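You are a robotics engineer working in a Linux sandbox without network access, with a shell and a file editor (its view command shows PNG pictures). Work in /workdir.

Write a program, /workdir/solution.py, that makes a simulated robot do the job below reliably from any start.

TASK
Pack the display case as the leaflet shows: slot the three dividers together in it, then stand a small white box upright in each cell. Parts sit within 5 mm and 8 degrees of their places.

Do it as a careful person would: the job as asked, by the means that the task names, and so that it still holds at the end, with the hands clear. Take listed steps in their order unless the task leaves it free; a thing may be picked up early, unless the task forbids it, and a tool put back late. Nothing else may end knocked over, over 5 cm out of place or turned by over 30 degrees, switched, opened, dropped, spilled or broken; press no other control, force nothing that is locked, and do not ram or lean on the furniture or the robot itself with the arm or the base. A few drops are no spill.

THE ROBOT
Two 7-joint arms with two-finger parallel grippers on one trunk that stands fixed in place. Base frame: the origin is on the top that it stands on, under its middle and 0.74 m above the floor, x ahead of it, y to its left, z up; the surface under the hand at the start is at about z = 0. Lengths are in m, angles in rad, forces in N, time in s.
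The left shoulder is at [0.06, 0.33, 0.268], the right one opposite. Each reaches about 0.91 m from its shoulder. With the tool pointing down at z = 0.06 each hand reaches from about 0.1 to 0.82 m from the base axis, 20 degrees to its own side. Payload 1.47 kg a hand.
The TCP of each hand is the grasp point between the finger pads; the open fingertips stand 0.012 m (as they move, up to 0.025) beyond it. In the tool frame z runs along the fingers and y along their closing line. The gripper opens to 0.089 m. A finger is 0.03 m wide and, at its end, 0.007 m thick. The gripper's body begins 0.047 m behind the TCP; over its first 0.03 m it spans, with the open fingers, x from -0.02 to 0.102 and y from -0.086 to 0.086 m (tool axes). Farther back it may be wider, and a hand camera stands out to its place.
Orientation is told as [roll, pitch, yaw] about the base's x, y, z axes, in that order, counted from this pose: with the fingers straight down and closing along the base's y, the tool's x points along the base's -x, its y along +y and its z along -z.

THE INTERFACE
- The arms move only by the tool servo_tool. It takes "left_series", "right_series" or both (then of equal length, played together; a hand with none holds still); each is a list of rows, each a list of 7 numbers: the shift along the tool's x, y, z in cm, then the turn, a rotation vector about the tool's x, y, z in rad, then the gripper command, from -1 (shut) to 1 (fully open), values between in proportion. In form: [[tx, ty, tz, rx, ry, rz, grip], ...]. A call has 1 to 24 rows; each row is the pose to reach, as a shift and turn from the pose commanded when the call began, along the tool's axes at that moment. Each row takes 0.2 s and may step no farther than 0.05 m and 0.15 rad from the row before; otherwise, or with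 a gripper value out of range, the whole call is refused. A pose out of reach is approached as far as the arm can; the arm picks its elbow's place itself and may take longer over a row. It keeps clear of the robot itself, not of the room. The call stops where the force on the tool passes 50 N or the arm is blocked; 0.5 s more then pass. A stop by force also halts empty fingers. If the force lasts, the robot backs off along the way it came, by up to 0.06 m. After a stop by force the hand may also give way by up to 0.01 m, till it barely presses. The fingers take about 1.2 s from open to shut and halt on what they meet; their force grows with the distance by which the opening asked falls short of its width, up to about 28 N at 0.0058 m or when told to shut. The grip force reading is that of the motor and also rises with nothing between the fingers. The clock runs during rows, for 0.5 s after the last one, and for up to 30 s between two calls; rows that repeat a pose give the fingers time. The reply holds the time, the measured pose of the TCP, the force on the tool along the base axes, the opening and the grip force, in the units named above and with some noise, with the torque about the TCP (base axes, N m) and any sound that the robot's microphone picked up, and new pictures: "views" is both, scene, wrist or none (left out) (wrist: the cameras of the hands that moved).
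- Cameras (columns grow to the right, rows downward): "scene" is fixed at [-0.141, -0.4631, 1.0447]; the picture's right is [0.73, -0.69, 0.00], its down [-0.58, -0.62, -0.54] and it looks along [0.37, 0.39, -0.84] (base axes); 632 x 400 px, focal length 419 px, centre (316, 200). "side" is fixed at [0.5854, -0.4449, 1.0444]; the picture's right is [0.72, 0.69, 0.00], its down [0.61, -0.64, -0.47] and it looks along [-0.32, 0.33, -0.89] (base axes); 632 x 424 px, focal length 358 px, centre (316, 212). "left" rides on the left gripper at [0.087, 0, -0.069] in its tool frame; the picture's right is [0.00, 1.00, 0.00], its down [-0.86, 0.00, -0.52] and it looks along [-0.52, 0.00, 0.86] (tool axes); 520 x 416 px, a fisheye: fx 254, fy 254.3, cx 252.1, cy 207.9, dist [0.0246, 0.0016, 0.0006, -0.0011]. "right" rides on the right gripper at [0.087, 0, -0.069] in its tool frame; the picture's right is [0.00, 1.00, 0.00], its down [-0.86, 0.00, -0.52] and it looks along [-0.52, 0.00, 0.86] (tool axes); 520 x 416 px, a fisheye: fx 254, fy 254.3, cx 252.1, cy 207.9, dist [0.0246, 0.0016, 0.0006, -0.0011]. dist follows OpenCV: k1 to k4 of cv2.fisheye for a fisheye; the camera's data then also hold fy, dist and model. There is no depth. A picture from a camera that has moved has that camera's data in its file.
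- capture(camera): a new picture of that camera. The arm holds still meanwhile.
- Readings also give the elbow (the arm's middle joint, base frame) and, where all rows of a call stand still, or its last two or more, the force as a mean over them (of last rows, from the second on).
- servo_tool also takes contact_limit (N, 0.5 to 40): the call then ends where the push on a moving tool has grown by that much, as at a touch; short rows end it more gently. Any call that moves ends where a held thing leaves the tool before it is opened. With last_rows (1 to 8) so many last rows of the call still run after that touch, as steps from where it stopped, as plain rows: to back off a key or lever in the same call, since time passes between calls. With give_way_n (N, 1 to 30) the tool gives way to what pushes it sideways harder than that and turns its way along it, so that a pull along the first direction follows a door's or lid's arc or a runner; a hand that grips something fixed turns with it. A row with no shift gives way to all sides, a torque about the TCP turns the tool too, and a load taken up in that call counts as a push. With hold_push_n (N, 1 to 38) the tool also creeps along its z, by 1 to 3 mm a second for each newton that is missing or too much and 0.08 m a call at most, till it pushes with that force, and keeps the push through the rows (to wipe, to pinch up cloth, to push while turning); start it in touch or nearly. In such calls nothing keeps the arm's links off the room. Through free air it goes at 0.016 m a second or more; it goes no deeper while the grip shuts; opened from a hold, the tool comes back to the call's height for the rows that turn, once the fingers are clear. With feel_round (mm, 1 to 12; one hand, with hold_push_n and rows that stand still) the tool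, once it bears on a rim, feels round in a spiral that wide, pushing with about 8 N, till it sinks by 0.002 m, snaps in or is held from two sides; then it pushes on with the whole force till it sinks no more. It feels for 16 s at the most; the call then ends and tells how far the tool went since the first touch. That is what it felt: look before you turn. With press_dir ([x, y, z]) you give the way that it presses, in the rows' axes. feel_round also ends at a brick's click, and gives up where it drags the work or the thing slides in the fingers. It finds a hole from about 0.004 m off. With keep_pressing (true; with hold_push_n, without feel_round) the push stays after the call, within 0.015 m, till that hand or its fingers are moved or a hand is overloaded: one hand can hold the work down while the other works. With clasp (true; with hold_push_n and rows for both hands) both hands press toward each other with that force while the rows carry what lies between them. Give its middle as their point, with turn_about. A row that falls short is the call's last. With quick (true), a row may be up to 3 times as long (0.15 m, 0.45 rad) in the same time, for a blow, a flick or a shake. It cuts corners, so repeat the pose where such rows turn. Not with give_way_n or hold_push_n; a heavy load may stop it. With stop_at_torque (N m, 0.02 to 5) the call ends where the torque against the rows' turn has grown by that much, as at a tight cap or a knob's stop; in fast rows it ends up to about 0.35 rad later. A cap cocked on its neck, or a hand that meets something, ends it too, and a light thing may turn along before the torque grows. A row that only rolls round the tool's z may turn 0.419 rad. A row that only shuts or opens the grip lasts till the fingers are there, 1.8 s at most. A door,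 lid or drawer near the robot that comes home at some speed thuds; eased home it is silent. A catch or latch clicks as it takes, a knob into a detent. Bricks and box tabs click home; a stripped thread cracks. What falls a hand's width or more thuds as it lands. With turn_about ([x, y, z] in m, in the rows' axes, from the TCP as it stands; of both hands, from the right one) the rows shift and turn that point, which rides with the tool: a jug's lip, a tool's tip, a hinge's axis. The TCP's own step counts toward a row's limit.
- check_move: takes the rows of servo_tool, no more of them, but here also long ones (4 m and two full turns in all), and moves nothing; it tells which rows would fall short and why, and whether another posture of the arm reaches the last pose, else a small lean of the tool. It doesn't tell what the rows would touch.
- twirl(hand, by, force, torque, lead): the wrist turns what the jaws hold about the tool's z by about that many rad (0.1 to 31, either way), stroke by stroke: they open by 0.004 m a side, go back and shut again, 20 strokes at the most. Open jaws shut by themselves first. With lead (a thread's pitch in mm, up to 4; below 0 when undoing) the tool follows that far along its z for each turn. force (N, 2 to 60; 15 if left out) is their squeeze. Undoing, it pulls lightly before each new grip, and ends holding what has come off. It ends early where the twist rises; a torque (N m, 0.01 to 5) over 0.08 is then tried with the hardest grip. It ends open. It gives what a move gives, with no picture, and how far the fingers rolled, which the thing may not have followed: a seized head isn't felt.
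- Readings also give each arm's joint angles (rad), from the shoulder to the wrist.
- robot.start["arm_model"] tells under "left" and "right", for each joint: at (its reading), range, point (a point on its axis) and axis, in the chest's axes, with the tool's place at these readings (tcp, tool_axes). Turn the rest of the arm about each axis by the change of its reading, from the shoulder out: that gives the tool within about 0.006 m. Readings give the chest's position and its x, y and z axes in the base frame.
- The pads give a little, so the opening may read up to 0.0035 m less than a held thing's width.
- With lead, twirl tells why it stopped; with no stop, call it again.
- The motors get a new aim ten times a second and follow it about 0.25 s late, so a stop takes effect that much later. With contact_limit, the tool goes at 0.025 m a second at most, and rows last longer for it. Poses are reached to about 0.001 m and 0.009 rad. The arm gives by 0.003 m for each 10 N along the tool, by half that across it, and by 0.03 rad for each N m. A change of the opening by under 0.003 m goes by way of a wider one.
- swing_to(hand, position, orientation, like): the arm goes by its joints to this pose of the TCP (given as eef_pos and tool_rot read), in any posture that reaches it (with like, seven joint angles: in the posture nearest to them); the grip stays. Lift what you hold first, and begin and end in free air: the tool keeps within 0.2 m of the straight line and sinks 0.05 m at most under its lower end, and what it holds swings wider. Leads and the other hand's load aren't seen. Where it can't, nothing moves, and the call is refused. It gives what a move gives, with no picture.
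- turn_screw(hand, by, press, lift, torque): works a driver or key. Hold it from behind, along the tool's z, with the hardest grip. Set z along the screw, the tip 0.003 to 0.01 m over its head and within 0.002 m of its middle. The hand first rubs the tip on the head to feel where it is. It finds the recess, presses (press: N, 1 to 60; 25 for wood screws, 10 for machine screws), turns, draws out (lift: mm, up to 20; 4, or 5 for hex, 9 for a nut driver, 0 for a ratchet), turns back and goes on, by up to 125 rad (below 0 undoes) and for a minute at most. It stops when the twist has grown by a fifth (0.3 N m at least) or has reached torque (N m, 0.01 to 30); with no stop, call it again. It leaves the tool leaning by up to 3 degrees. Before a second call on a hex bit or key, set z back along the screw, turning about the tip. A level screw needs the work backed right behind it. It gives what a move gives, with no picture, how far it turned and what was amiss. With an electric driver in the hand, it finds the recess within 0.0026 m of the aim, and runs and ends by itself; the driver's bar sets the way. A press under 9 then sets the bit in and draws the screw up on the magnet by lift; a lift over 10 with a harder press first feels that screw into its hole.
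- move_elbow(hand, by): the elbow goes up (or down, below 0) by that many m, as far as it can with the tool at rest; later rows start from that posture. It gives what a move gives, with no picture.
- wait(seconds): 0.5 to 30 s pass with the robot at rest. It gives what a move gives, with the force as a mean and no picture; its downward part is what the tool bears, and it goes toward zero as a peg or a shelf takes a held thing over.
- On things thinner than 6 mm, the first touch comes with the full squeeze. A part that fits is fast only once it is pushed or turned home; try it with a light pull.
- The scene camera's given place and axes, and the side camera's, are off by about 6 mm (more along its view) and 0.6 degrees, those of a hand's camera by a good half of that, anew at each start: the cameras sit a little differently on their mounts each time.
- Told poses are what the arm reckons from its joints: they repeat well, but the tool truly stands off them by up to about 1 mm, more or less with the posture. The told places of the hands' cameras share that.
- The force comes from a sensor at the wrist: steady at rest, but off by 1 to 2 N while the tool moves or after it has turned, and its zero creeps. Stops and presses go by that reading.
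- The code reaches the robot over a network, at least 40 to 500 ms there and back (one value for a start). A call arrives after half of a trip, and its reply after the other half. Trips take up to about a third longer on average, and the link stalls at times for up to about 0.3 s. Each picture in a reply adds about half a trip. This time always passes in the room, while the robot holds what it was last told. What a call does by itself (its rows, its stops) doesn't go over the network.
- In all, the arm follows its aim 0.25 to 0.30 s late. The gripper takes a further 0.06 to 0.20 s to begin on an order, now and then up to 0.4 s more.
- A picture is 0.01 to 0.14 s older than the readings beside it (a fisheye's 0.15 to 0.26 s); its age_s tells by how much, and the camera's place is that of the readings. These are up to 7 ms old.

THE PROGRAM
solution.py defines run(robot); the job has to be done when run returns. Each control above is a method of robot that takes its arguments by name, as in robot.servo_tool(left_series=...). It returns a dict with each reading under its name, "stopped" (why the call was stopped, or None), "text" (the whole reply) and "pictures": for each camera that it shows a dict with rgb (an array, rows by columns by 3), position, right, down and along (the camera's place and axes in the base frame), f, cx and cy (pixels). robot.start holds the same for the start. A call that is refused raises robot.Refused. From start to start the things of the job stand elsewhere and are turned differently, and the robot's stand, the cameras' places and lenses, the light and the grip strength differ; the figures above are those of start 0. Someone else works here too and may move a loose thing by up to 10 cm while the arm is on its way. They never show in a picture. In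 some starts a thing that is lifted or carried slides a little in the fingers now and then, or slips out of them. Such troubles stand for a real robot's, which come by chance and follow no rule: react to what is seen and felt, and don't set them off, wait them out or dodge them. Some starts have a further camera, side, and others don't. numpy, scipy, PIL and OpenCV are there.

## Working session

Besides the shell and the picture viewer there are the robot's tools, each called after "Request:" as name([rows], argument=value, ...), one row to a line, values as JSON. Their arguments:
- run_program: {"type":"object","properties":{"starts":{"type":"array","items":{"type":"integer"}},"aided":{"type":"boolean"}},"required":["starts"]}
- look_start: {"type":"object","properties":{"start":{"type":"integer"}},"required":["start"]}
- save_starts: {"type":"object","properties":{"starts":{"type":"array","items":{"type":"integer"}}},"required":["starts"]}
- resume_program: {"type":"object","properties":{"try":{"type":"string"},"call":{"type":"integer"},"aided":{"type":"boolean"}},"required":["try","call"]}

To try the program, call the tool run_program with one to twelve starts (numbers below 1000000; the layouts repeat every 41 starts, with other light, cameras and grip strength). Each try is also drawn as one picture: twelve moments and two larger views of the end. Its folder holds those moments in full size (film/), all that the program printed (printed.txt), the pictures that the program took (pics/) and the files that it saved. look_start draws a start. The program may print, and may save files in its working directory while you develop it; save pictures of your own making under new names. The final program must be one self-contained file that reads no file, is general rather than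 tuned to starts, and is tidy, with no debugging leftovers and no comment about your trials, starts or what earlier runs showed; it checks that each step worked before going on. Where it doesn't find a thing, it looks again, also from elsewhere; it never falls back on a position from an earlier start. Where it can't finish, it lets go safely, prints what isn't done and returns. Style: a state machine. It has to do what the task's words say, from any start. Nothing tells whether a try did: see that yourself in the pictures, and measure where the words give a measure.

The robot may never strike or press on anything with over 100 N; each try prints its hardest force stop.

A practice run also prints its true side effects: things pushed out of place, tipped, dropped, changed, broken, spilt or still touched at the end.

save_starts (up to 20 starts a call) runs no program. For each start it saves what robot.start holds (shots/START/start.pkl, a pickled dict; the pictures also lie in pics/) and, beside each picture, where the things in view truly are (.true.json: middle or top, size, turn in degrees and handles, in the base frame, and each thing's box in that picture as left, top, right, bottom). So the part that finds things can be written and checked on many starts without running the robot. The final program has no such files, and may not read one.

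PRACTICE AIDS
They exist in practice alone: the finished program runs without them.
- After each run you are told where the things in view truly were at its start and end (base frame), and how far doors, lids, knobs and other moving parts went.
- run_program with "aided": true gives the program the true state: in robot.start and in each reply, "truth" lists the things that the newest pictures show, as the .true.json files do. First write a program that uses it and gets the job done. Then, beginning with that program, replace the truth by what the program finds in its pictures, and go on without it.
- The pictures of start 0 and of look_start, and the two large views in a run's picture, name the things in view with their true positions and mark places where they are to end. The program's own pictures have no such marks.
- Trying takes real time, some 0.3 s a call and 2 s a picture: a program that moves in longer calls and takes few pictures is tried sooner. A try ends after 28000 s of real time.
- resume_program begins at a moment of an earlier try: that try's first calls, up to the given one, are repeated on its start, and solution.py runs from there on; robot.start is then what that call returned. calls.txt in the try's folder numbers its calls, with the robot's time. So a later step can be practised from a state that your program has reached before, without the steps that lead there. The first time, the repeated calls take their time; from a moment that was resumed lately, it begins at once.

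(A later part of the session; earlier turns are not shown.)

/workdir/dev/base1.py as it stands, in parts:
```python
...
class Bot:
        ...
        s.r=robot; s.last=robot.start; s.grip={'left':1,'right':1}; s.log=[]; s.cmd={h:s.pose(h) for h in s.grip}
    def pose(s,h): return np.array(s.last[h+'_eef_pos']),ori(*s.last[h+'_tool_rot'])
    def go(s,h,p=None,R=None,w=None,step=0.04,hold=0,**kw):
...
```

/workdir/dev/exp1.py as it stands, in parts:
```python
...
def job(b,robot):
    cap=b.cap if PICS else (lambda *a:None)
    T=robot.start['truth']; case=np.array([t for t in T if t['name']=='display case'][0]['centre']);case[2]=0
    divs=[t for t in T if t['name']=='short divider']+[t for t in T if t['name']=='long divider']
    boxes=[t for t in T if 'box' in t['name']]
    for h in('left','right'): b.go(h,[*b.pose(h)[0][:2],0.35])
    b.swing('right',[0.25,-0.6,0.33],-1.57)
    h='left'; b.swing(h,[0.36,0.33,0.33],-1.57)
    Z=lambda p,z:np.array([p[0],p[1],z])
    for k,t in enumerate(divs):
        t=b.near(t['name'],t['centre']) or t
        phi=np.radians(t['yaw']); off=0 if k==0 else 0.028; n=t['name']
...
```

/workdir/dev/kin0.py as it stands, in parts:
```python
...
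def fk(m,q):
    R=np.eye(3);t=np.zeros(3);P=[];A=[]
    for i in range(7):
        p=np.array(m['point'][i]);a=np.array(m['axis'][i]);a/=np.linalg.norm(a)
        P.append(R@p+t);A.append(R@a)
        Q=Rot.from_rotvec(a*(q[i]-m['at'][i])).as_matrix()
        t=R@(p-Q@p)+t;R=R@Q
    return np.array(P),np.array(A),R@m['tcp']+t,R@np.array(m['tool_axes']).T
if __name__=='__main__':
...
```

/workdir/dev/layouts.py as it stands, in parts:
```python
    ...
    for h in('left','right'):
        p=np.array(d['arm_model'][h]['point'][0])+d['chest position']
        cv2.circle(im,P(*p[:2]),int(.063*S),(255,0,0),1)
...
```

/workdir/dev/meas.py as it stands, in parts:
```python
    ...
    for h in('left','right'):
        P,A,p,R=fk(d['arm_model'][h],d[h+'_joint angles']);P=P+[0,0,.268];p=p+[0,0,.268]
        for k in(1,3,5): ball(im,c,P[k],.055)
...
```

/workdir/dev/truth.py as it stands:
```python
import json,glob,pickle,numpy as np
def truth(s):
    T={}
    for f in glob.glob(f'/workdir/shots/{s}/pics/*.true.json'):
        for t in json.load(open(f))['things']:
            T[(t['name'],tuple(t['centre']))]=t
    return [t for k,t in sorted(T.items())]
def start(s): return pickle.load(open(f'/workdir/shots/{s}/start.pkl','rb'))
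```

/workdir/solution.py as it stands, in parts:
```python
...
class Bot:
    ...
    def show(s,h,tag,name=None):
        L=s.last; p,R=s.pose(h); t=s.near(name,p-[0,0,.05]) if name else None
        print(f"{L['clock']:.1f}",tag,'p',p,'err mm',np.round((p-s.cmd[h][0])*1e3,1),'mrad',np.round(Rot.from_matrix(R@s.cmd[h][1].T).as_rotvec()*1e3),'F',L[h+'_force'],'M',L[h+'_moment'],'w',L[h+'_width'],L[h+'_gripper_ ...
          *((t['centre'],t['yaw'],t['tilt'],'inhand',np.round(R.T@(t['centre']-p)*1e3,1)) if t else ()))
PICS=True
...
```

View /workdir/v/a.png

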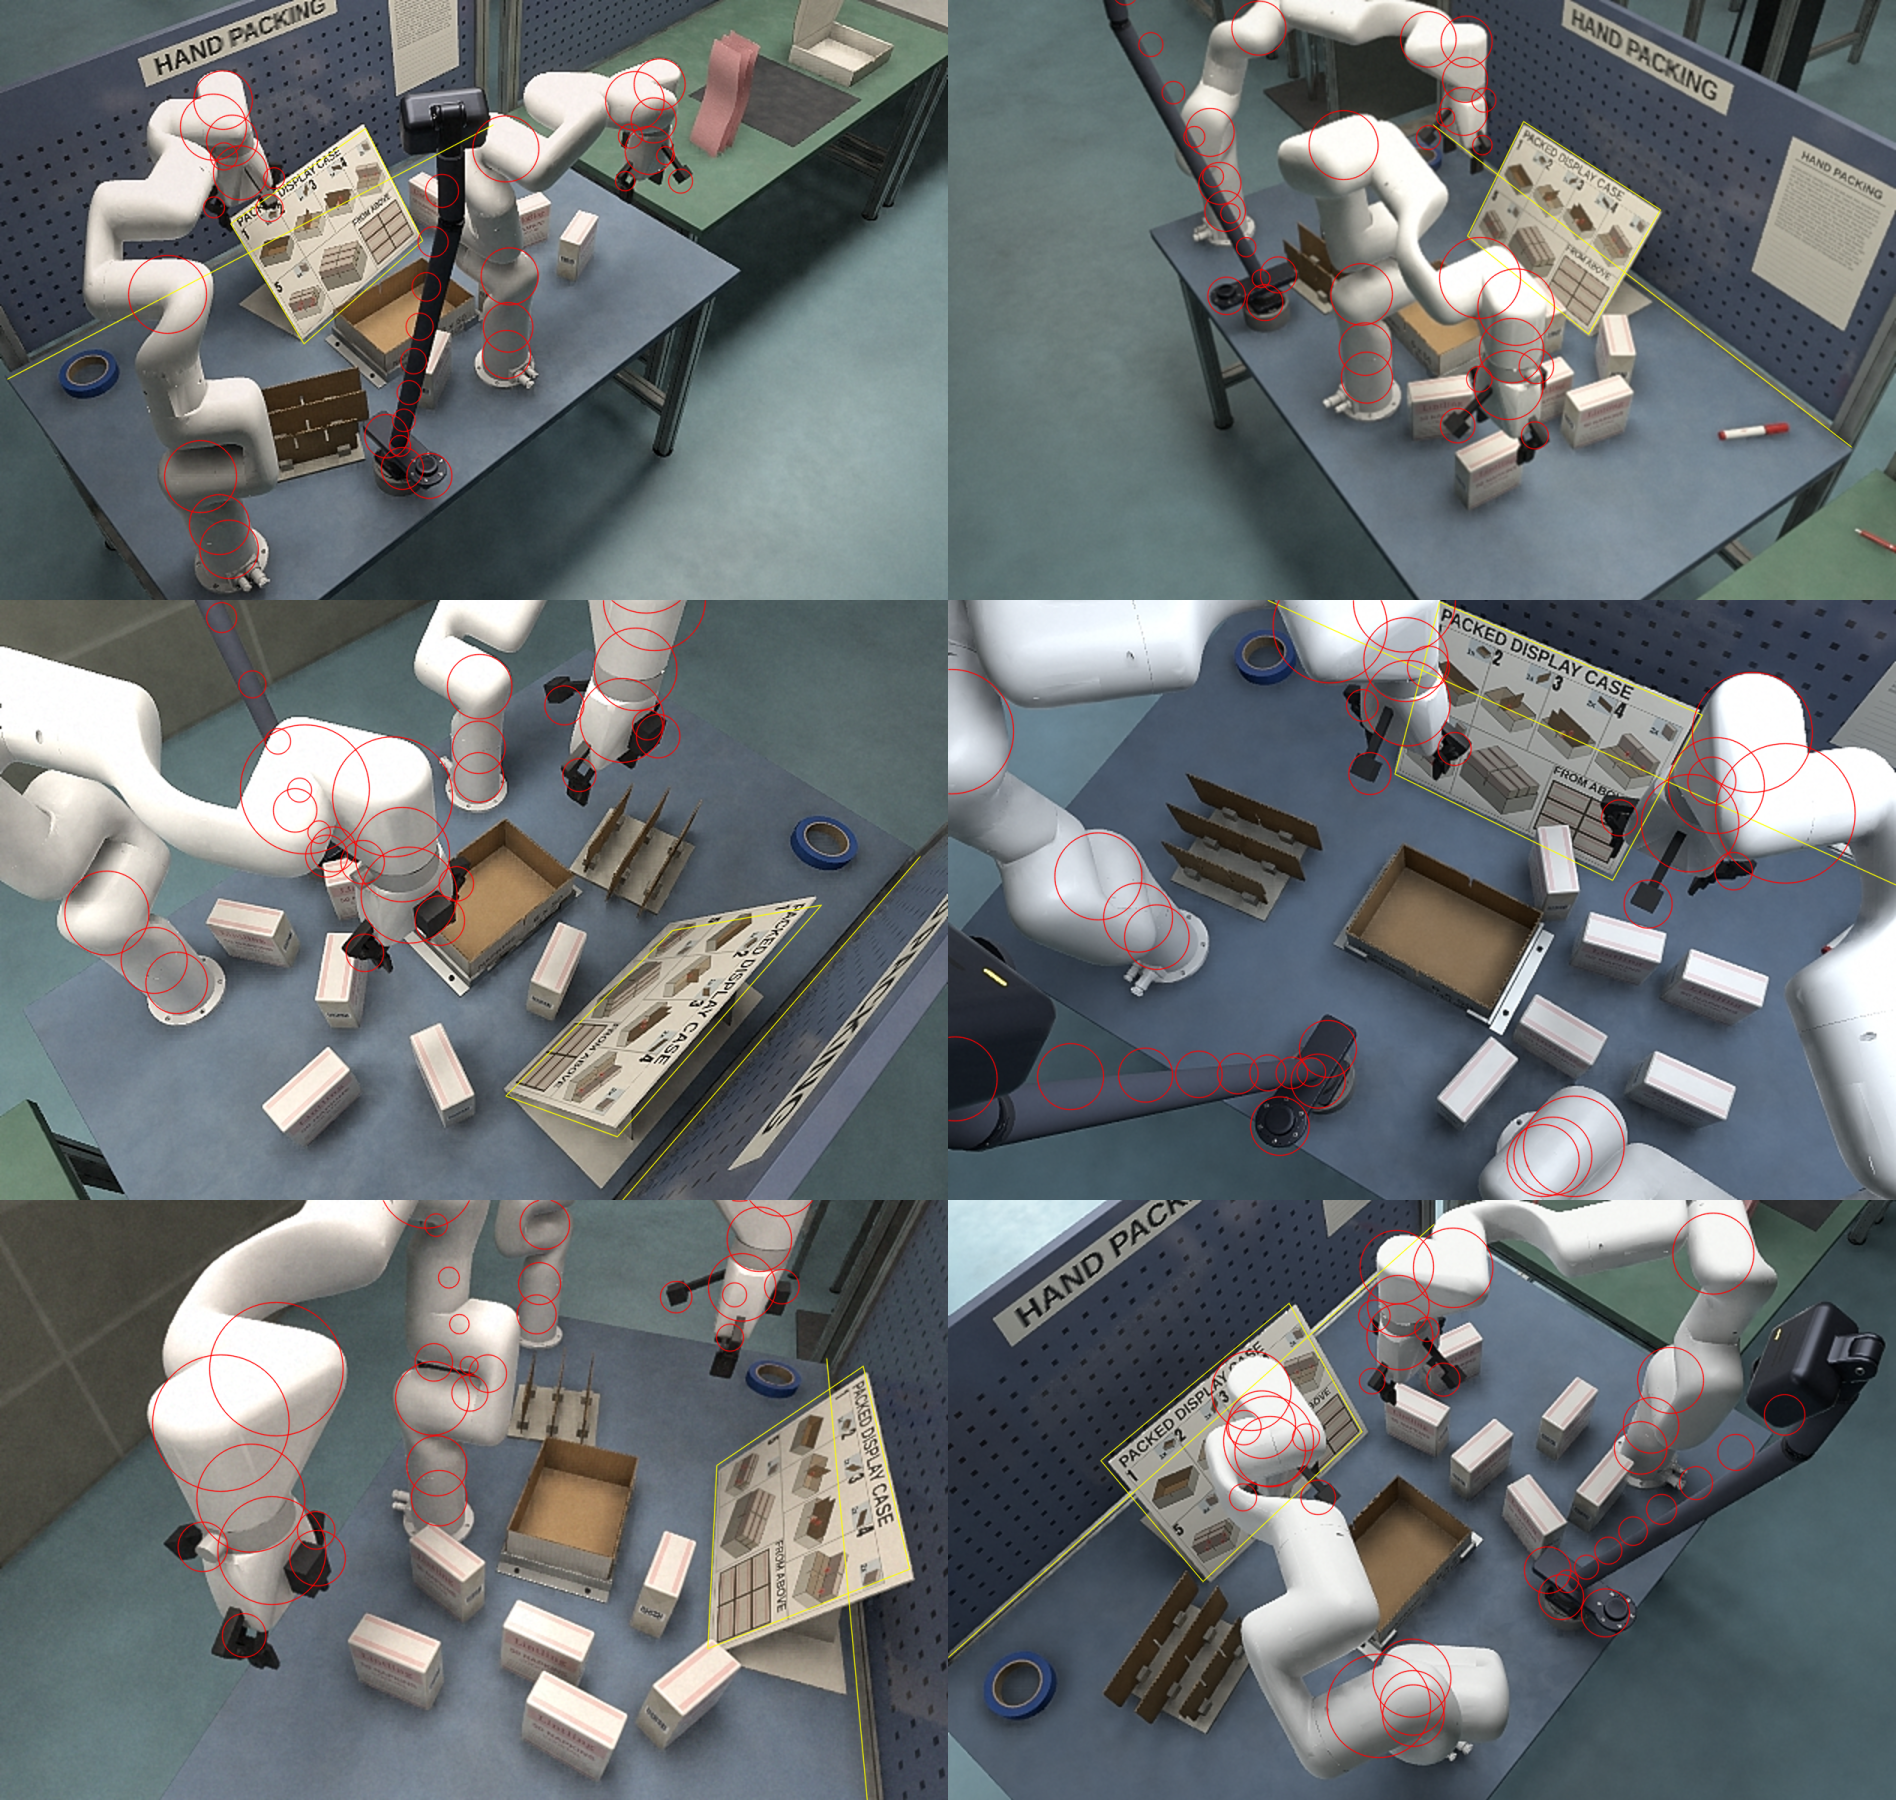

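```bash
cd /workdir/dev; cat > p1_geometry.py <<'E'
"""Packs the display case: short divider, two long dividers, then six boxes, far row first.

Poses are 4 x 4 matrices in the base frame. A part's own frame lies at its middle, with x along
its length, y across its thickness and z up.
"""
import itertools
from dataclasses import dataclass

import cv2
import numpy as np
from scipy import ndimage
from scipy.optimize import linear_sum_assignment
from scipy.spatial.transform import Rotation

# ------------------------------------------------------------------------------ sizes (m)

CARD = 0.003
SIZES = {
    "case": (0.247, 0.174, 0.080),
    "short divider": (0.179, CARD, 0.088),
    "long divider": (0.239, CARD, 0.088),
    "box": (0.115, 0.050, 0.115),
    "leaflet": (0.420, 0.004, 0.297),
}
ROW_PITCH = 0.057           # from one row of cells to the next
COLUMN_PITCH = 0.122
STAND_PITCH = 0.062         # from one divider in the stand to the next
STAND_FLOOR = 0.008
LEAFLET_LEAN = 0.49         # rad from upright
BOARD_BEHIND_CASE = 0.455   # from the middle of the case to the bench's back board

FULL_OPENING = 0.089
FINGER_WIDTH = 0.030
WRIST_LENGTH = 0.247        # from the TCP back to the level of the wrist's pitch joint
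WRIST_OFFSET = 0.076        # from the tool's axis to that joint

# ------------------------------------------------------------------------------ geometry

UP = np.array([0.0, 0.0, 1.0])
FINGERS_DOWN = np.diag([1.0, -1.0, -1.0, 1.0])


def wrap(angle, period=2 * np.pi):
    return (angle + period / 2) % period - period / 2


def unit(vector):
    return vector / np.maximum(np.linalg.norm(vector, axis=-1, keepdims=True), 1e-12)


def frame(position=(0, 0, 0), rotvec=(0, 0, 0)):
    pose = np.eye(4)
    pose[:3, :3] = cv2.Rodrigues(np.asarray(rotvec, float))[0]
    pose[:3, 3] = position
    return pose


def upright(position, yaw):
    return frame(position, (0, 0, yaw))


def inverse(pose):
    result = np.eye(4)
    result[:3, :3] = pose[:3, :3].T
    result[:3, 3] = -pose[:3, :3].T @ pose[:3, 3]
    return result


def carry(pose, points):
    """Points given in the frame `pose`, told in that frame's parent."""
    return np.asarray(points, float) @ pose[:3, :3].T + pose[:3, 3]


def shifted(pose, shift):
    return frame(shift) @ pose


def at_height(pose, z):
    return shifted(pose, UP * (z - pose[2, 3]))


def yaw_of(pose):
    return np.arctan2(pose[1, 0], pose[0, 0])


def tilt_of(pose):
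    return np.arccos(np.clip(pose[2, 2], -1, 1))


def rotvec_of(pose):
    return Rotation.from_matrix(pose[:3, :3]).as_rotvec()


def apart(a, b):
    """Distance and angle between two poses."""
    step = inverse(a) @ b
    return np.linalg.norm(step[:3, 3]), np.linalg.norm(rotvec_of(step))


def between(a, b, share):
    step = inverse(a) @ b
    return a @ frame(step[:3, 3] * share, rotvec_of(step) * share)


def tool_pose(position, heading, lean=0.0):
    """Fingers down, the camera's side toward `heading`; a positive lean raises the camera."""
    return upright(position, heading) @ frame(rotvec=(0, -lean, 0)) @ FINGERS_DOWN


HALF_TURN = upright((0, 0, 0), np.pi)


@dataclass(eq=False)
class Thing:
    kind: str
    pose: np.ndarray
    packed: bool = False

    @property
    def half(self):
        return np.array(SIZES[self.kind]) / 2

    @property
    def middle(self):
        return self.pose[:3, 3]

    def distance(self, points):
        outside = np.abs(carry(inverse(self.pose), points)) - self.half
        return np.linalg.norm(np.maximum(outside, 0), axis=-1) + np.minimum(outside.max(axis=-1), 0)

    def skin(self):
        """Points spread over the thing, in its own frame."""
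        return np.array(list(itertools.product(np.linspace(-1, 1, 7), (-1, 1), (-1, 0, 1)))) * self.half

E
cat > p2_arm.py <<'E'

# ------------------------------------------------------------------------------ the arms


class Setback(Exception):
    """A step did not turn out as planned."""


def fingertip(opening):
    """How far the fingertips stand beyond the TCP; they swing on links 55 mm long."""
    return np.sqrt(0.055 ** 2 - (opening / 2 - 0.009) ** 2) - 0.030


def hand_balls(opening):
    """Balls (x, y, z, radius) in the tool frame that enclose the gripper, its camera and the wrist."""
    tip = fingertip(opening)
    balls = [(0.087, 0, -0.069, 0.022), (0.055, 0, -0.105, 0.02), (-0.05, 0, -0.11, 0.03),
             (0, 0, -0.09, 0.045), (0, 0, -0.135, 0.05), (0, 0, -0.19, 0.048), (0, 0, -0.25, 0.055)]
    for side in (-1, 1):
        pad = opening / 2 + 0.004
        balls += [(x, side * pad, tip - z, 0.004) for x in (-0.011, 0, 0.011) for z in (0.004, 0.018, 0.032)]
        balls += [(0, side * (pad + 0.011), tip - 0.052, 0.015), (0, side * (pad + 0.018), tip - 0.072, 0.02)]
    return np.array(balls)


def placed_balls(pose, balls):
    return np.c_[carry(pose, balls[:, :3]), balls[:, 3]]


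class Arm:
    """One arm: its readings, its kinematics and its moves in base-frame poses."""

    def __init__(self, robot, name, readings):
        self.robot, self.name, self.readings = robot, name, readings
        model = robot.start["arm_model"][name]
        chest = np.array(robot.start["chest position"])
        self.rest = np.array(model["at"])
        self.limits = np.array(model["range"])
        self.points = np.array(model["point"]) + chest
        self.axes = unit(np.array(model["axis"]))
        self.rest_tool = frame(model["tcp"] + chest)
        self.rest_tool[:3, :3] = np.transpose(model["tool_axes"])
        self.shoulder = self.points[0]
        self.side = np.sign(self.shoulder[1])
        self.aim = self.pose
        self.asked_opening = FULL_OPENING

    def reading(self, what):
        return np.array(self.readings[f"{self.name}_{what}"])

    @property
    def pose(self):
        turn = Rotation.from_euler("xyz", self.reading("tool_rot")).as_rotvec()
        return frame(self.reading("eef_pos"), turn) @ HALF_TURN @ FINGERS_DOWN

    @property
    def joints(self):
        return self.reading("joint angles")

    @property
    def opening(self):
        return float(self.reading("width"))

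    # kinematics

    def links(self, joints):
        """How each link is displaced from its place in the arm model."""
        pose, result = np.eye(4), []
        for point, axis, angle in zip(self.points, self.axes, joints - self.rest):
            turn = frame(rotvec=axis * angle)
            turn[:3, 3] = point - turn[:3, :3] @ point
            pose = pose @ turn
            result.append(pose)
        return np.array(result)

    def skeleton(self, joints):
        """The joints' points and axes, and the tool's pose."""
        links = self.links(joints)
        points = np.einsum("nij,nj->ni", links[:, :3, :3], self.points) + links[:, :3, 3]
        axes = np.einsum("nij,nj->ni", links[:, :3, :3], self.axes)
        return points, axes, links[-1] @ self.rest_tool

    def solve(self, pose, joints):
        """Joint angles near `joints` that put the tool at `pose`, or None."""
        for _ in range(60):
            points, axes, tool = self.skeleton(joints)
            error = np.r_[pose[:3, 3] - tool[:3, 3], 0.3 * rotvec_of(pose @ inverse(tool))]
            if np.linalg.norm(error) < 1e-3:
                return joints
            jacobian = np.r_[np.cross(axes, tool[:3, 3] - points).T, 0.3 * axes.T]
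            for _ in range(2):
                step = jacobian.T @ np.linalg.solve(jacobian @ jacobian.T + 1e-4 * np.eye(6), error)
                at_limit = np.where(step > 0, joints >= self.limits[:, 1], joints <= self.limits[:, 0])
                jacobian = jacobian * ~at_limit
            joints = np.clip(joints + step / max(1.0, np.abs(step).max() / 0.25), *self.limits.T)
        return None

    def azimuth(self, position):
        return np.arctan2(position[1] - self.shoulder[1], position[0] - self.shoulder[0])

    def span_and_roll(self, pose):
        """With the elbow up: the distance from shoulder to wrist, and the camera's turn from outward."""
        reach = pose[:3, 3] - WRIST_LENGTH * pose[:3, 2] - self.shoulder
        x, y, z = reach @ pose[:3, :3]
        return np.hypot(np.hypot(x, y) - WRIST_OFFSET, z), np.arctan2(y, x)

    def strain(self, pose):
        """0 for an easy pose, growing toward the limits of the arm, infinite beyond them."""
        span, roll = self.span_and_roll(pose)
        shares = np.array([(span - 0.57) / 0.068, (0.19 - span) / 0.062, (abs(roll) - 2.0) / 0.8])
        return np.inf if shares.max() > 1 else np.sum(np.maximum(shares, 0) ** 2)

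    def elbow_up(self, pose):
        """The joint angles for `pose` with the elbow high."""
        _, roll = self.span_and_roll(pose)
        azimuth = self.azimuth(pose[:3, 3] - WRIST_LENGTH * pose[:3, 2])
        return self.solve(pose, np.array([-self.side * azimuth, -0.2, 0, 2.1, 0, 1.24, self.side * roll]))

    def link_balls(self, joints):
        """Balls that enclose the column, the upper arm and the forearm; the first three never move."""
        points, axes, _ = self.skeleton(joints)
        shoulder, upper, elbow, wrist = points[1], points[2], points[3], points[5]
        along = unit(upper - shoulder)
        back = axes[4] * np.sign(axes[4] @ (elbow - wrist))
        balls = [(*shoulder[:2], z, 0.05) for z in (0.05, 0.11, 0.17)]
        balls += [(*(shoulder + along * s), 0.055) for s in (0, 0.13, 0.2)]
        balls += [(*(shoulder + along * s + axes[1] * 0.075), 0.055) for s in (0, 0.06, 0.12)]
        balls += [(*elbow, 0.06), (*(elbow - axes[3] * 0.07), 0.055)]
        balls += [(*(wrist + back * 0.27 - axes[3] * 0.04), 0.055)]
        balls += [(*(wrist + back * s), 0.05) for s in (0, 0.13, 0.2)]
        balls += [(*(wrist + back * s - axes[5] * 0.05), 0.045) for s in (0, 0.07)]
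        return np.array(balls)

    def balls(self):
        return np.r_[self.link_balls(self.joints), placed_balls(self.pose, hand_balls(self.opening))]

    # moves

    def rows(self, poses):
        grip = 2 * self.asked_opening / FULL_OPENING - 1
        steps = [inverse(self.aim) @ pose for pose in poses]
        return {f"{self.name}_series": [np.r_[100 * s[:3, 3], rotvec_of(s), grip].tolist() for s in steps]}

    def note(self, reply, aim):
        """Takes in a reply; tells whether the tool got to `aim`."""
        self.readings.update(reply)
        distance, angle = apart(aim, self.pose)
        arrived = not reply["stopped"] and distance < 0.005 and angle < 0.04
        self.aim = between(self.pose, aim, 0.7) if arrived else self.pose
        return arrived

    def move(self, *poses, step=0.04, rest=0, **options):
        """Goes through `poses` in straight lines; tells whether the tool got to the last one."""
        path, previous = [], self.aim
        for pose in poses:
            distance, angle = apart(previous, pose)
            count = max(1, int(np.ceil(max(distance / step, angle / min(0.13, 5 * step)))))
            path += [between(previous, pose, (k + 1) / count) for k in range(count)]
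            previous = pose
        path += [previous] * rest
        for first in range(0, len(path), 24):
            part = path[first:first + 24]
            if not self.note(self.robot.servo_tool(**self.rows(part), **options), part[-1]):
                return False
        return True

    def settle(self, pose):
        """Trims away what the tool still lacks of `pose`."""
        for _ in range(3):
            distance, angle = apart(self.pose, pose)
            if distance < 0.0005 and angle < 0.004:
                return
            self.aim = self.pose
            self.move(pose, step=0.01, rest=1)

    def can_follow(self, poses):
        poses = [poses[k] for k in np.unique(np.linspace(0, len(poses) - 1, 24).round().astype(int))]
        return "fall short" not in self.robot.check_move(**self.rows(poses))["text"]

    def swing(self, pose):
        """Goes to `pose` by the joints, ending with the elbow up."""
        angles = Rotation.from_matrix((pose @ FINGERS_DOWN @ HALF_TURN)[:3, :3]).as_euler("xyz")
        joints = self.elbow_up(pose)
        if joints is None:
            return False
        try:
            reply = self.robot.swing_to(hand=self.name, position=pose[:3, 3].tolist(),
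                                        orientation=angles.tolist(), like=joints.tolist())
        except self.robot.Refused:
            return False
        return self.note(reply, pose)

    def set_opening(self, opening):
        self.asked_opening = float(np.clip(opening, 0, FULL_OPENING))
        self.move(self.aim)

E
cat > p3_plan.py <<'E'

# ------------------------------------------------------------------------------ planning

MAST = np.array([(0.03, 0, 0.085, 0.04), (0, 0, 0.03, 0.045), (-0.07, 0, 0.085, 0.04)]
                + [(*point, 0.024) for point in np.linspace((0, 0, 0.1), (-0.19, 0, 0.75), 20)])
CARRY_FLOOR = 0.140     # the lowest that a load's underside travels
TRAVEL_HEIGHT = 0.22    # the lowest that an empty hand travels
SWING_HEIGHT = 0.37


@dataclass
class Transfer:
    """One way to take a part and put it somewhere."""
    arm: Arm
    part: Thing
    grasp: np.ndarray   # the tool's pose in the part's frame
    goal: np.ndarray    # the part's pose when put down
    cost: float


class Bench:
    """What is known to stand on the bench, and the ways round it."""

    def __init__(self, arms):
        self.arms = arms
        self.things = []

    def all(self, kind, packed=None):
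        return [t for t in self.things if kind in t.kind and packed in (None, t.packed)]

    @property
    def case(self):
        return next(iter(self.all("case")), None)

    def room(self, balls, skip=()):
        """The least gap between the balls and the things, the mast and the back board."""
        points, radii = balls[:, :3], balls[:, 3]
        gaps = [thing.distance(points) for thing in self.things if thing not in skip]
        if self.case:
            gaps.append(self.case.middle[0] + BOARD_BEHIND_CASE - points[:, 0])
        return min([ball_gap(balls, MAST)] + [(gap - radii).min() for gap in gaps])

    def leeway(self, arm, pose, joints, opening, load=None, skip=()):
        """The least gap round the arm, its hand and its load (balls in the tool frame)."""
        links = arm.link_balls(joints)
        hand = placed_balls(pose, hand_balls(opening))
        gap = min(self.room(np.r_[links[3:], hand], skip), ball_gap(hand, links[:9]) + 0.005)
        if load is not None:
            load = placed_balls(pose, load)
            other = next(a for a in self.arms if a is not arm)
            gap = min(gap, self.room(load, skip), ball_gap(load, np.r_[links, other.balls()]))
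        return gap

    def ways(self, arm, start, end):
        """Paths from `start` to `end`, shortest first; each turns the hand the way its wrist allows."""
        a, b = start[:3, 3], end[:3, 3]
        headings = []
        for pose in (start, end):
            nominal = arm.azimuth(pose[:3, 3]) + arm.span_and_roll(pose)[1]
            headings.append(nominal + wrap(yaw_of(pose) - nominal))
        tilts = [inverse(upright(pose[:3, 3], yaw_of(pose))) @ pose for pose in (start, end)]
        z = (a[2] + b[2]) / 2
        vias = [[]] + [[(x, (a[1] + b[1]) / 2, z)] for x in (0.2, 0.27, 0.34, 0.41)]
        vias += [[(x, a[1], a[2]), (x, b[1], b[2])] for x in (0.27, 0.34, 0.41)]
        vias += [[(b[0], a[1], z)], [(a[0], b[1], z)]]
        for radius in (0.27, 0.34, 0.44):
            angles = np.linspace(arm.azimuth(a), arm.azimuth(b), 4)
            vias.append([(*(arm.shoulder[:2] + radius * np.array([np.cos(t), np.sin(t)])), z) for t in angles])
        lines = [np.array([a, *via, b]) for via in vias]
        lengths = [np.r_[0, np.cumsum(np.linalg.norm(np.diff(line, axis=0), axis=1) + 1e-6)] for line in lines]
        for line, length in sorted(zip(lines, lengths), key=lambda pair: pair[1][-1]):
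            for window in ((0, 1), (0.3, 0.7), (0.5, 1), (0, 0.5)):
                turning = abs(headings[1] - headings[0]) / (window[1] - window[0])
                path = []
                for share in np.linspace(0, 1, 2 + int(max(length[-1] / 0.04, turning / 0.13)))[1:]:
                    position = [np.interp(share * length[-1], length, axis) for axis in line.T]
                    turned = np.interp(share, window, (0, 1))
                    path.append(upright(position, np.interp(turned, (0, 1), headings)) @ between(*tilts, turned))
                yield path

    def route(self, arm, start, joints, end, opening, load=None, skip=()):
        """The first clear path from `start` to `end`, or None."""
        last = arm.elbow_up(end)
        if last is None:
            return None
        ends = min(self.leeway(arm, pose, q, opening, load, skip) for pose, q in ((start, joints), (end, last)))
        needed = min(0.015, ends - 0.003)
        for path in self.ways(arm, start, end):
            q = joints
            for pose in path:
                q = arm.solve(pose, q)
                if q is None or abs(q[6]) > 3.0 or self.leeway(arm, pose, q, opening, load, skip) < needed:
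                    break
            else:
                return path
        return None

    def column_cost(self, arm, part, grasp, pose, opening, skip):
        """What it costs to hold `part` at `pose` and straight above it, up to carrying height."""
        low = pose @ grasp
        high = lifted(part, pose) @ grasp
        cost = arm.strain(low) + arm.strain(high)
        if not np.isfinite(cost):
            return np.inf
        gap = np.inf
        for share in (0, 0.5, 1):
            tool = between(low, high, share)
            joints = arm.elbow_up(tool)
            if joints is None:
                return np.inf
            gap = min(gap, self.leeway(arm, tool, joints, opening, skip=skip))
        return cost + 3 * max(0, 1 - gap / 0.015) ** 2 if gap > 0 else np.inf

    def pickups(self, part):
        """The (arm, grasp, cost) by which `part` can be lifted from where it stands."""
        options = [(arm, grasp, cost + self.column_cost(arm, part, grasp, part.pose, approach_opening(part), [part]))
                   for arm in self.arms for grasp, cost in grasps(part)]
        return [option for option in options if np.isfinite(option[2])]

    def transfers(self, part, goal, pickups):
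        """The ways to bring `part` to `goal`, either end first, cheapest first."""
        skip = [t for t in self.things if t.packed or t is part or t is self.case]
        options = [Transfer(arm, part, grasp, pose,
                            cost + self.column_cost(arm, part, grasp, pose, 2 * part.half[1], skip))
                   for arm, grasp, cost in pickups for pose in (goal, goal @ HALF_TURN)]
        return sorted((t for t in options if np.isfinite(t.cost)), key=lambda t: t.cost)


def ball_gap(first, second):
    distances = np.linalg.norm(first[:, None, :3] - second[None, :, :3], axis=2)
    return (distances - first[:, None, 3] - second[None, :, 3]).min()


def lifted(part, pose):
    return at_height(pose, CARRY_FLOOR + part.half[2])


def load_balls(part, grasp):
    points = carry(inverse(grasp), part.skin())
    return np.c_[points, np.zeros(len(points))]


def approach_opening(part):
    return 2 * part.half[1] + 0.020


def grasps(part):
    """Tool poses that pinch the top of `part`, with their costs.

    A long divider is taken off its middle, where the fingers would land on the short one.
    """
    depth = 0.022 if part.kind == "box" else 0.030
    offsets = {"box": (0, -0.02, 0.02), "short divider": (0, -0.052, 0.052), "long divider": (-0.03, 0.03)}
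    for end, offset, lean in itertools.product((0, np.pi), offsets[part.kind], (0, 0.2, -0.2, 0.4)):
        z = part.half[2] - depth + fingertip(2 * part.half[1]) * np.cos(lean) + FINGER_WIDTH / 2 * abs(np.sin(lean))
        grasp = upright((0, 0, 0), end) @ tool_pose((offset - 0.012 * np.sin(lean), 0, z), 0, lean)
        yield grasp, 2.5 * abs(lean) + 2 * abs(offset) / part.half[0]

E
cat > t_plan.py <<'E'
import sys,time
exec(''.join(open(f'/workdir/dev/{p}.py').read() for p in('p1_geometry','p2_arm','p3_plan')))
from truth import truth,start
class R: pass
def things_of(T):
    out=[]
    for t in T:
        k={'display case':'case','small white box':'box'}.get(t['name'],t['name'])
        if k not in SIZES: continue
        P=upright(t['centre'],np.radians(t['yaw']))
        if k=='leaflet': P=P@frame((0,-0.023,0),(-LEAFLET_LEAN,0,0))
        out.append(Thing(k,P))
    return out
def desc(t):
    lean=np.arcsin(t.grasp[2,0]);return f"{t.arm.name[0]}{t.cost:.1f}"+(f"/l{lean:.1f}" if abs(lean)>.01 else '')+(f"/o{t.grasp[0,3]*1e3:.0f}" if abs(t.grasp[0,3])>.01 else '')
if __name__=='__main__':
  for s in range(41):
    r=R();r.start=start(s);rd=dict(r.start);arms=[Arm(r,h,rd) for h in('left','right')]
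    for a in arms:
        P=tool_pose((.06,a.side*.72,.37),a.side*1.57);rd[a.name+'_joint angles']=a.elbow_up(P);rd[a.name+'_eef_pos']=P[:3,3]
    B=Bench(arms);B.things=things_of(truth(s))
    if not B.case: B.things.append(Thing('case',upright((.285,.25,.04),-np.pi/2)))
    C=B.case.pose;t0=time.time();out=[]
    goals=[('short',C@upright((0,0,.007),np.pi/2))]+[('long',C@frame((0,y*.0285,.007))) for y in(1,-1)]+[('box',C@frame((x*.061,y*.057,.0205))) for y in(1,0,-1) for x in(-1,1)]
    pk={p:B.pickups(p) for p in B.all('box')+B.all('divider')}
    for kind in('short','long','box'):
        G=[g for k,g in goals if k==kind];Ps=B.all(kind)
        TT=[[B.transfers(p,g,sorted(pk[p],key=lambda o:o[2])[:12]) for p in Ps] for g in G]
        M=np.array([[t[0].cost if t else 99 for t in row] for row in TT])
        for i,j in zip(*linear_sum_assignment(M)):
            if not TT[i][j]: out.append('NONE(%d)'%len(pk[Ps[j]]));continue
            t=TT[i][j][0];p=t.part;a=lifted(p,p.pose)@t.grasp
            ok=B.route(t.arm,a,t.arm.elbow_up(a),lifted(p,t.goal)@t.grasp,2*p.half[1],load_balls(p,t.grasp),[p])
            out.append(desc(t)+('' if ok else ' NOROUTE'));p.pose=t.goal;p.packed=True
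    print(s,' '.join(out),f'{time.time()-t0:.0f}s',flush=True)
E
python3 t_plan.py
```

```text
0 l0.8/l-0.2 l0.6/o-30 l0.5/o30 l0.0 l0.0 l0.0 l0.0 r0.0 r0.0 11s
1 l0.1 l0.5/o30 l0.7/o-30 l0.0 l0.0 l0.0 r0.0 r0.5/l0.2 r0.0 10s
2 l0.1 l0.5/o30 l0.7/o-30 l0.0 r0.0 l0.0 r0.0 r0.5/l0.2 r0.0 8s
3 r0.1 l0.5/o-30 l0.5/o-30 r0.0 r0.0 r0.0 r0.0 r0.3 l0.5/l0.2 10s
4 l0.0 l0.5/o-30 l0.5/o30 l0.0 l0.0 l0.0 r0.0 r0.0 l0.0 10s
5 r0.1 l0.5/o-30 l0.5/o-30 r0.0 r0.0 r0.0 r0.0 r0.1 r1.2/l-0.2 10s
6 r0.5 l0.5/o30 r0.8/o30 l0.0 r0.0 r0.0 r0.2 l0.2 r0.0 9s
7 l0.0 l0.5/o-30 l0.5/o-30 r0.0 r0.0 r0.0 r0.0 r0.1 r1.2/l-0.2 10s
8 l0.1 l0.5/o30 l0.7/o-30 l0.0 l0.0 l0.0 l0.0 r0.5/l0.2 r0.0 8s
9 l0.0 l0.5/o-30 l0.5/o30 l0.0 l0.0 l0.0 l0.0 r0.0 l0.2 8s
10 l0.0 l0.5/o30 l0.5/o-30 l0.0 l0.0 r0.0 l0.0 r0.0 r0.0 11s
11 l0.1 l0.5/o30 l0.7/o30 l0.0 l0.0 l0.0 l0.0 r0.5/l0.2 r0.0 10s
12 l0.6 l0.5/o-30 l0.7/o30 l0.0 l0.0 l0.0 r0.0 r0.5/l0.2 r0.0 7s
13 r0.0 r0.5/o30 l0.5/o-30 l0.0 r0.0 r0.0 r0.0 r0.3 r0.6/l-0.2 8s
14 l0.5/l-0.2 l0.5/o-30 l0.5/o-30 l0.0 l0.0 r0.0 l0.0 r0.0 r0.3 10s
15 l0.0 l0.5/o-30 l0.5/o-30 r0.0 r0.0 r0.0 r0.2 r0.2 r1.3/l-0.2 9s
16 l0.1 l0.5/o30 l0.7/o-30 l0.0 l0.0 l0.0 l0.0 r0.5/l0.2 r0.0 9s
17 l0.1 l0.5/o30 l0.7/o30 l0.0 l0.0 l0.0 l0.0 r0.5/l0.2 r0.0 10s
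18 r0.1 l0.5/o-30 l0.5/o-30 r0.0 r0.0 r0.0 r0.0 r0.1 r0.8 12s
19 l0.3 l0.5/o30 l0.7/o30 l0.0 r0.0 l0.0 r0.0 r0.5/l0.2 r0.0 8s
20 l0.1 l0.5/o30 l0.7/o-30 l0.0 l0.0 l0.0 l0.0 r0.5/l0.2 r0.0 12s
21 l0.1 l0.5/o30 l0.7/o-30 l0.0 l0.0 l0.0 l0.0 r0.5/l0.2 r0.0 11s
22 l1.2/l-0.2 l0.5/o30 l0.5/o30 l0.0 l0.0 r0.0 r0.0 r0.0 l0.5/l0.2 11s
23 l0.1 l0.5/o-30 l0.7/o-30 l0.0 l0.0 l0.0 l0.0 r0.5/l0.2 r0.0 9s
24 l0.6/l-0.2 l0.5/o-30 l0.5/o30 l0.0 r0.0 r0.0 r0.0 r0.0 r0.1 9s
25 l0.1 l0.5/o30 l0.7/o-30 l0.0 l0.0 l0.0 l0.0 r0.5/l0.2 r0.0 14s
26 l0.1 l0.5/o30 l0.7/o-30 l0.0 l0.0 l0.0 l0.0 r0.5/l0.2 r0.0 9s
27 l0.0 l0.5/o-30 l0.5/o-30 r1.7/l0.4 r0.0 r0.0 r0.0 r0.0 r0.2 11s
28 l0.0 r0.5/o30 l0.5/o-30 r0.0 r0.0 r0.0 r0.0 r0.1 r1.0/l-0.2 11s
29 l0.0 l0.5/o-30 l0.5/o-30 r0.0 r0.0 r0.0 r0.0 r0.1 r2.3/l0.4 11s
30 l0.7/l-0.2 l0.5/o30 l0.5/o-30 l0.0 l0.0 r0.0 r0.0 r0.0 l0.1 11s
31 l0.0 l0.5/o30 l0.5/o30 l0.0 l0.0 r0.0 l0.0 r0.0 r0.0 11s
32 l0.0 l0.5/o-30 l0.5/o30 l0.0 r0.0 l0.0 r0.0 r0.0 l0.0 11s
33 l0.7/l-0.2 l0.5/o30 l0.5/o-30 l0.0 r0.0 l0.0 r0.0 r0.2 r0.6/l-0.2 11s
34 l0.5/l-0.2 l0.5/o-30 l0.7/o-30 l0.0 l0.0 l0.0 l0.0 r0.5/l0.2 r0.0 11s
35 l0.0 l0.5/o-30 l0.5/o-30 r0.0 r0.0 r0.0 r0.0 r0.1 r1.2/l0.4 12s
36 l0.2 l0.5/o30 l0.7/o30 l0.0 l0.0 l0.0 l0.0 r0.5/l0.2 r0.0 10s
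37 l0.1 l0.5/o-30 l0.7/o-30 l0.0 l0.0 l0.0 r0.0 r0.5/l0.2 r0.0 10s
38 l0.1 l0.5/o30 l0.7/o30 l0.0 l0.0 l0.0 l0.0 r0.5/l0.2 r0.6 10s
39 l0.6/l-0.2 l0.5/o-30 l0.5/o30 l0.0 l0.0 l0.0 r0.0 r0.0 r0.0 11s
40 l0.1 l0.5/o30 l0.7/o-30 l0.0 l0.0 l0.0 l0.0 r0.5/l0.2 r0.0 10s
```

```bash
cd /workdir/dev; cat > aided.py <<'E'
import pickle
np.set_printoptions(precision=4,suppress=True,linewidth=200)
def things_of(T):
    out=[]
    for t in T:
        k={'display case':'case','small white box':'box'}.get(t['name'],t['name'])
        if k not in SIZES: continue
        P=upright(t['centre'],np.radians(t['yaw']))
        if k=='leaflet': P=P@frame((0,-0.023,0),(-LEAFLET_LEAN,0,0))
        out.append(Thing(k,P)); out[-1].tilt=t['tilt']
    return out
class Aided:
    def __init__(s,robot):
        s.robot=robot; s.rd=dict(robot.start); s.arms=[Arm(robot,h,s.rd) for h in('left','right')]
        s.B=Bench(s.arms); s.log=[]
    def now(s,part,p=None):
        p=part.middle if p is None else p
        return min([t for t in things_of(s.rd['truth']) if t.kind==part.kind],key=lambda t:np.linalg.norm(t.middle-p))
    def cap(s,name,tag,force=False):
        if not (force or tag.split()[0] in PICS): return
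        r=s.robot.capture(camera=name); s.rd['truth']=r['truth']
        s.log.append(dict(tag=tag,name=name,pic=r['pictures'][name],truth=r['truth'],rd={k:v for k,v in s.rd.items() if k not in('pictures','truth','text')}))
    def show(s,a,tag,part):
        P=a.pose;t=s.now(part,P[:3,3]-[0,0,.05]);h=carry(inverse(P),t.middle)*1e3
        print(f"{s.rd['clock']:.0f}",a.name[0],tag,P[:3,3],'F',a.reading('force'),'w',a.opening,a.reading('gripper_force'),'|',t.middle,round(np.degrees(yaw_of(t.pose))),t.tilt,'inhand',h.round(1),s.rd['stopped'] and s.rd['stopped'][14:70] or '',s.rd.pop('heard',''))
        if tag=='grip': s.h=h
        elif tag in('lift','carry','over','in') and np.linalg.norm(h-s.h)>2: print('   SLIP',part.kind,tag,(h-s.h).round(1),t.tilt,t.middle); s.h=h
    def travel(s,a,end,load=None,skip=()):
        path=s.B.route(a,a.aim,a.joints,end,max(a.asked_opening,a.opening),load,skip)
        if path is None: raise Setback('no route')
        if not a.move(*path,step=0.048): print('   travel failed',s.rd['stopped'],a.joints); return False
        return True
    def park(s,a):
        P=tool_pose((.12,a.side*.70,SWING_HEIGHT),a.side*1.4)
        if apart(a.pose,P)[0]>0.02:
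            s.travel(a,P)
            if np.abs(a.elbow_up(P)-a.joints).max()>0.3: a.swing(P)
    def job(s):
        B=s.B
        for a in s.arms: a.move(at_height(a.aim,SWING_HEIGHT))
        for a in sorted(s.arms,key=lambda a:-abs(a.pose[1,3])): print('swing',a.swing(tool_pose((.12,a.side*.70,SWING_HEIGHT),a.side*1.4)))
        s.cap('scene','scene',True)
        if 'survey' in PICS: survey(s)
        B.things=things_of(s.rd['truth']);C=B.case.pose
        goals=[('short',C@upright((0,0,.007),np.pi/2))]+[('long',C@frame((0,y*.0285,.007))) for y in(1,-1)]+[('box',C@frame((x*.061,y*.057,.0205))) for y in(1,0,-1) for x in(-1,1)]
        for it in range(14):
            if not goals: break
            kind=goals[0][0];G=[g for k,g in goals if k==kind];Ps=B.all(kind,False)
            pk=[sorted(B.pickups(p),key=lambda o:o[2])[:10] for p in Ps]
            TT=[[B.transfers(p,g,k) for p,k in zip(Ps,pk)] for g in G]
            M=np.array([[t[0].cost if t else 99 for t in row] for row in TT])
            t=TT[0][linear_sum_assignment(M)[1][0]][0];a=t.arm;p=t.part
            s.park(s.arms[1-s.arms.index(a)])
            g=p.pose@t.grasp;up=lifted(p,p.pose)@t.grasp
            a.asked_opening=approach_opening(p)
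            s.travel(a,up); s.cap(a.name,'high '+kind)
            a.move(shifted(g,UP*.05),rest=1); s.cap(a.name,'hover '+kind)
            def moved(when):
                n=s.now(p)
                if np.linalg.norm(n.middle-p.middle)>.003:
                    print('   MOVED',when,p.kind,p.middle,np.degrees(yaw_of(p.pose)),n.middle,np.degrees(yaw_of(n.pose)));p.pose=n.pose;a.move(up);return True
            if moved('hover'): continue
            if not a.move(g,step=.01,contact_limit=6): s.show(a,'blocked',p)
            if moved('down'): continue
            a.set_opening(0 if kind!='box' else BOXGRIP);s.show(a,'grip',p); s.cap(a.name,'grip '+kind)
            a.move(shifted(g,UP*.03),step=.015);a.move(up);s.show(a,'lift',p)
            if a.opening<p.half[1]*2-.0028-.002*(kind=='box'): print('LOST');return
            s.travel(a,lifted(p,t.goal)@t.grasp,load_balls(p,t.grasp),[p]);s.show(a,'carry',p)
            if np.linalg.norm(s.h)>95: print('LOST');return
            n=s.now(p,a.pose[:3,3]-[0,0,.05]);off=(a.pose@inverse(t.grasp))[:3,3]-n.middle
            off[np.abs(off)<.0012]=0
            end=shifted(t.goal@t.grasp,off)
            a.move(shifted(end,UP*(.1 if kind!='box' else .122)),rest=1);a.settle(shifted(end,UP*(.1 if kind!='box' else .122)));s.show(a,'over',p);s.cap(a.name,'over '+kind)
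            a.move(shifted(end,-UP*.006),step=.005,contact_limit=5);s.show(a,'in',p);print('   left mm',((a.pose[:3,3]-end[:3,3])*1e3).round(1),a.joints)
            if a.pose[2,3]-end[2,3]>.025: print('STUCK');return
            a.set_opening(.016 if kind!='box' else .0515);s.show(a,'open',p)
            a.move(shifted(a.aim,UP*.04),step=.01);a.move(lifted(p,t.goal)@t.grasp);s.show(a,'up',p);s.cap(a.name,'after '+kind)
            p.pose=t.goal;p.packed=True;goals.pop(0)
            for q in B.things:
                if q.kind!='leaflet' and any(k.kind==q.kind for k in things_of(s.rd['truth'])):
                    n=s.now(q)
                    if .003<np.linalg.norm(n.middle-q.middle)<.105: print('   OFF',q.kind,q.packed,q.middle,n.middle)
        print('DONE')
def run(robot):
    s=Aided(robot)
    import io,contextlib
    buf=io.StringIO()
    try:
        with contextlib.redirect_stdout(buf): s.job()
    finally:
        pickle.dump(s.log,open('log.pkl','wb'));open('out.txt','w').write(buf.getvalue())
E
(cat p1_geometry.py p2_arm.py p3_plan.py aided.py; echo "PICS=();BOXGRIP=0") > ../solution.py
```

```text
(no output)
```

Request:
run_program(starts=[18,0,29], aided=true)

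```text
start 18: the program crashed; ended at 10 s after 5 calls; force stops 0; side effects: none; picture: runs/008_start18/film.png
truly, at the start (base frame, m): short divider middle [0.155, 0.122, 0.052], turned -127.0 degrees; long divider middle [0.205, 0.085, 0.052], turned -127.0 degrees; long divider middle [0.254, 0.048, 0.052], turned -127.0 degrees; small white box middle [0.07, -0.553, 0.058], turned -54.0 degrees; small white box middle [0.305, -0.639, 0.058], turned -97.0 degrees; small white box middle [0.31, -0.482, 0.058], turned -39.0 degrees; small white box middle [0.445, -0.626, 0.058], turned -6.0 degrees; small white box middle [0.454, -0.495, 0.058], turned -59.0 degrees; small white box middle [0.431, -0.722, 0.058], turned -172.0 degrees; leaflet middle [0.613, -0.119, 0.133], turned -96.0 degrees; divider stand middle [0.205, 0.085, 0.015], turned -127.0 degrees; display case middle [0.285, -0.25, 0.04], turned -90.0 degrees
truly, at the end (base frame, m): short divider middle [0.155, 0.122, 0.052], turned -127.0 degrees; long divider middle [0.205, 0.085, 0.052], turned -127.0 degrees; long divider middle [0.254, 0.048, 0.052], turned -127.0 degrees; small white box middle [0.07, -0.553, 0.058], turned -54.0 degrees; small white box middle [0.305, -0.639, 0.058], turned -97.0 degrees; small white box middle [0.31, -0.482, 0.058], turned -39.0 degrees; small white box middle [0.445, -0.626, 0.058], turned -6.0 degrees; small white box middle [0.454, -0.495, 0.058], turned -59.0 degrees; small white box middle [0.431, -0.722, 0.058], turned -172.0 degrees
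Traceback (most recent call last):
  File "solution.py", line 577, in run
    with contextlib.redirect_stdout(buf): s.job()
                                          ~~~~~^^
  File "solution.py", line 532, in job
    B.things=things_of(s.rd['truth']);C=B.case.pose
                                        ^^^^^^^^^^^
AttributeError: 'NoneType' object has no attribute 'pose'

start 0: the program crashed; ended at 11 s after 5 calls; force stops 0; side effects: none; picture: runs/008_start0/film.png
truly, at the start (base frame, m): short divider middle [0.191, 0.439, 0.052], turned -96.0 degrees; long divider middle [0.252, 0.433, 0.052], turned -96.0 degrees; long divider middle [0.314, 0.427, 0.052], turned -96.0 degrees; small white box middle [0.408, 0.034, 0.058], turned 77.0 degrees; small white box middle [0.057, -0.206, 0.058], turned 139.0 degrees; small white box middle [0.195, -0.149, 0.058], turned -129.0 degrees; small white box middle [0.331, -0.174, 0.058], turned -156.0 degrees; small white box middle [0.4, 0.186, 0.058], turned -96.0 degrees; small white box middle [0.564, -0.308, 0.058], turned -113.0 degrees; leaflet middle [0.581, 0.136, 0.133], turned -90.0 degrees; marker pen middle [0.57, -0.47, 0.009], turned -25.0 degrees; divider stand middle [0.252, 0.433, 0.015], turned -96.0 degrees; masking tape middle [0.57, 0.67, 0.013], turned -90.0 degrees; display case middle [0.235, 0.1, 0.04], turned -90.0 degrees
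truly, at the end (base frame, m): short divider middle [0.191, 0.439, 0.052], turned -96.0 degrees; long divider middle [0.252, 0.433, 0.052], turned -96.0 degrees; long divider middle [0.314, 0.427, 0.052], turned -96.0 degrees; small white box middle [0.408, 0.034, 0.058], turned 77.0 degrees; small white box middle [0.057, -0.206, 0.058], turned 139.0 degrees; small white box middle [0.195, -0.149, 0.058], turned -129.0 degrees; small white box middle [0.331, -0.174, 0.058], turned -156.0 degrees; small white box middle [0.4, 0.186, 0.058], turned -96.0 degrees; small white box middle [0.564, -0.308, 0.058], turned -113.0 degrees
Traceback (most recent call last):
  File "solution.py", line 577, in run
    with contextlib.redirect_stdout(buf): s.job()
                                          ~~~~~^^
  File "solution.py", line 532, in job
    B.things=things_of(s.rd['truth']);C=B.case.pose
                                        ^^^^^^^^^^^
AttributeError: 'NoneType' object has no attribute 'pose'

start 29: the program crashed; ended at 10 s after 5 calls; force stops 0; side effects: none; picture: runs/008_start29/film.png
truly, at the start (base frame, m): short divider middle [0.205, 0.033, 0.052], turned -73.0 degrees; long divider middle [0.264, 0.052, 0.052], turned -73.0 degrees; long divider middle [0.324, 0.07, 0.052], turned -73.0 degrees; small white box middle [0.09, -0.459, 0.058], turned -175.0 degrees; small white box middle [0.106, -0.568, 0.058], turned 93.0 degrees; small white box middle [0.34, -0.496, 0.058], turned 36.0 degrees; small white box middle [0.213, -0.603, 0.058], turned -117.0 degrees; small white box middle [0.507, -0.561, 0.058], turned 27.0 degrees; small white box middle [0.317, -0.737, 0.058], turned -162.0 degrees; leaflet middle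 [0.57, -0.159, 0.133], turned -101.0 degrees; divider stand middle [0.264, 0.052, 0.015], turned -73.0 degrees; display case middle [0.285, -0.25, 0.04], turned -90.0 degrees
truly, at the end (base frame, m): short divider middle [0.205, 0.033, 0.052], turned -73.0 degrees; long divider middle [0.264, 0.052, 0.052], turned -73.0 degrees; long divider middle [0.324, 0.07, 0.052], turned -73.0 degrees; small white box middle [0.09, -0.459, 0.058], turned -175.0 degrees; small white box middle [0.106, -0.568, 0.058], turned 93.0 degrees; small white box middle [0.34, -0.496, 0.058], turned 36.0 degrees; small white box middle [0.213, -0.603, 0.058], turned -117.0 degrees; small white box middle [0.507, -0.561, 0.058], turned 27.0 degrees; small white box middle [0.317, -0.737, 0.058], turned -162.0 degrees
Traceback (most recent call last):
  File "solution.py", line 577, in run
    with contextlib.redirect_stdout(buf): s.job()
                                          ~~~~~^^
  File "solution.py", line 532, in job
    B.things=things_of(s.rd['truth']);C=B.case.pose
                                        ^^^^^^^^^^^
AttributeError: 'NoneType' object has no attribute 'pose'
```

```bash
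cd /workdir/dev; sed -i "s/        s.cap('scene','scene',True)/        s.cap('scene','scene')/; s/B.things=things_of(s.rd\['truth'\]);C/B.things=things_of(s.robot.start['truth']);C/" aided.py; (cat p1_geometry.py p2_arm.py p3_plan.py aided.py; echo "PICS=();BOXGRIP=0") > ../solution.py
```

```text
(no output)
```

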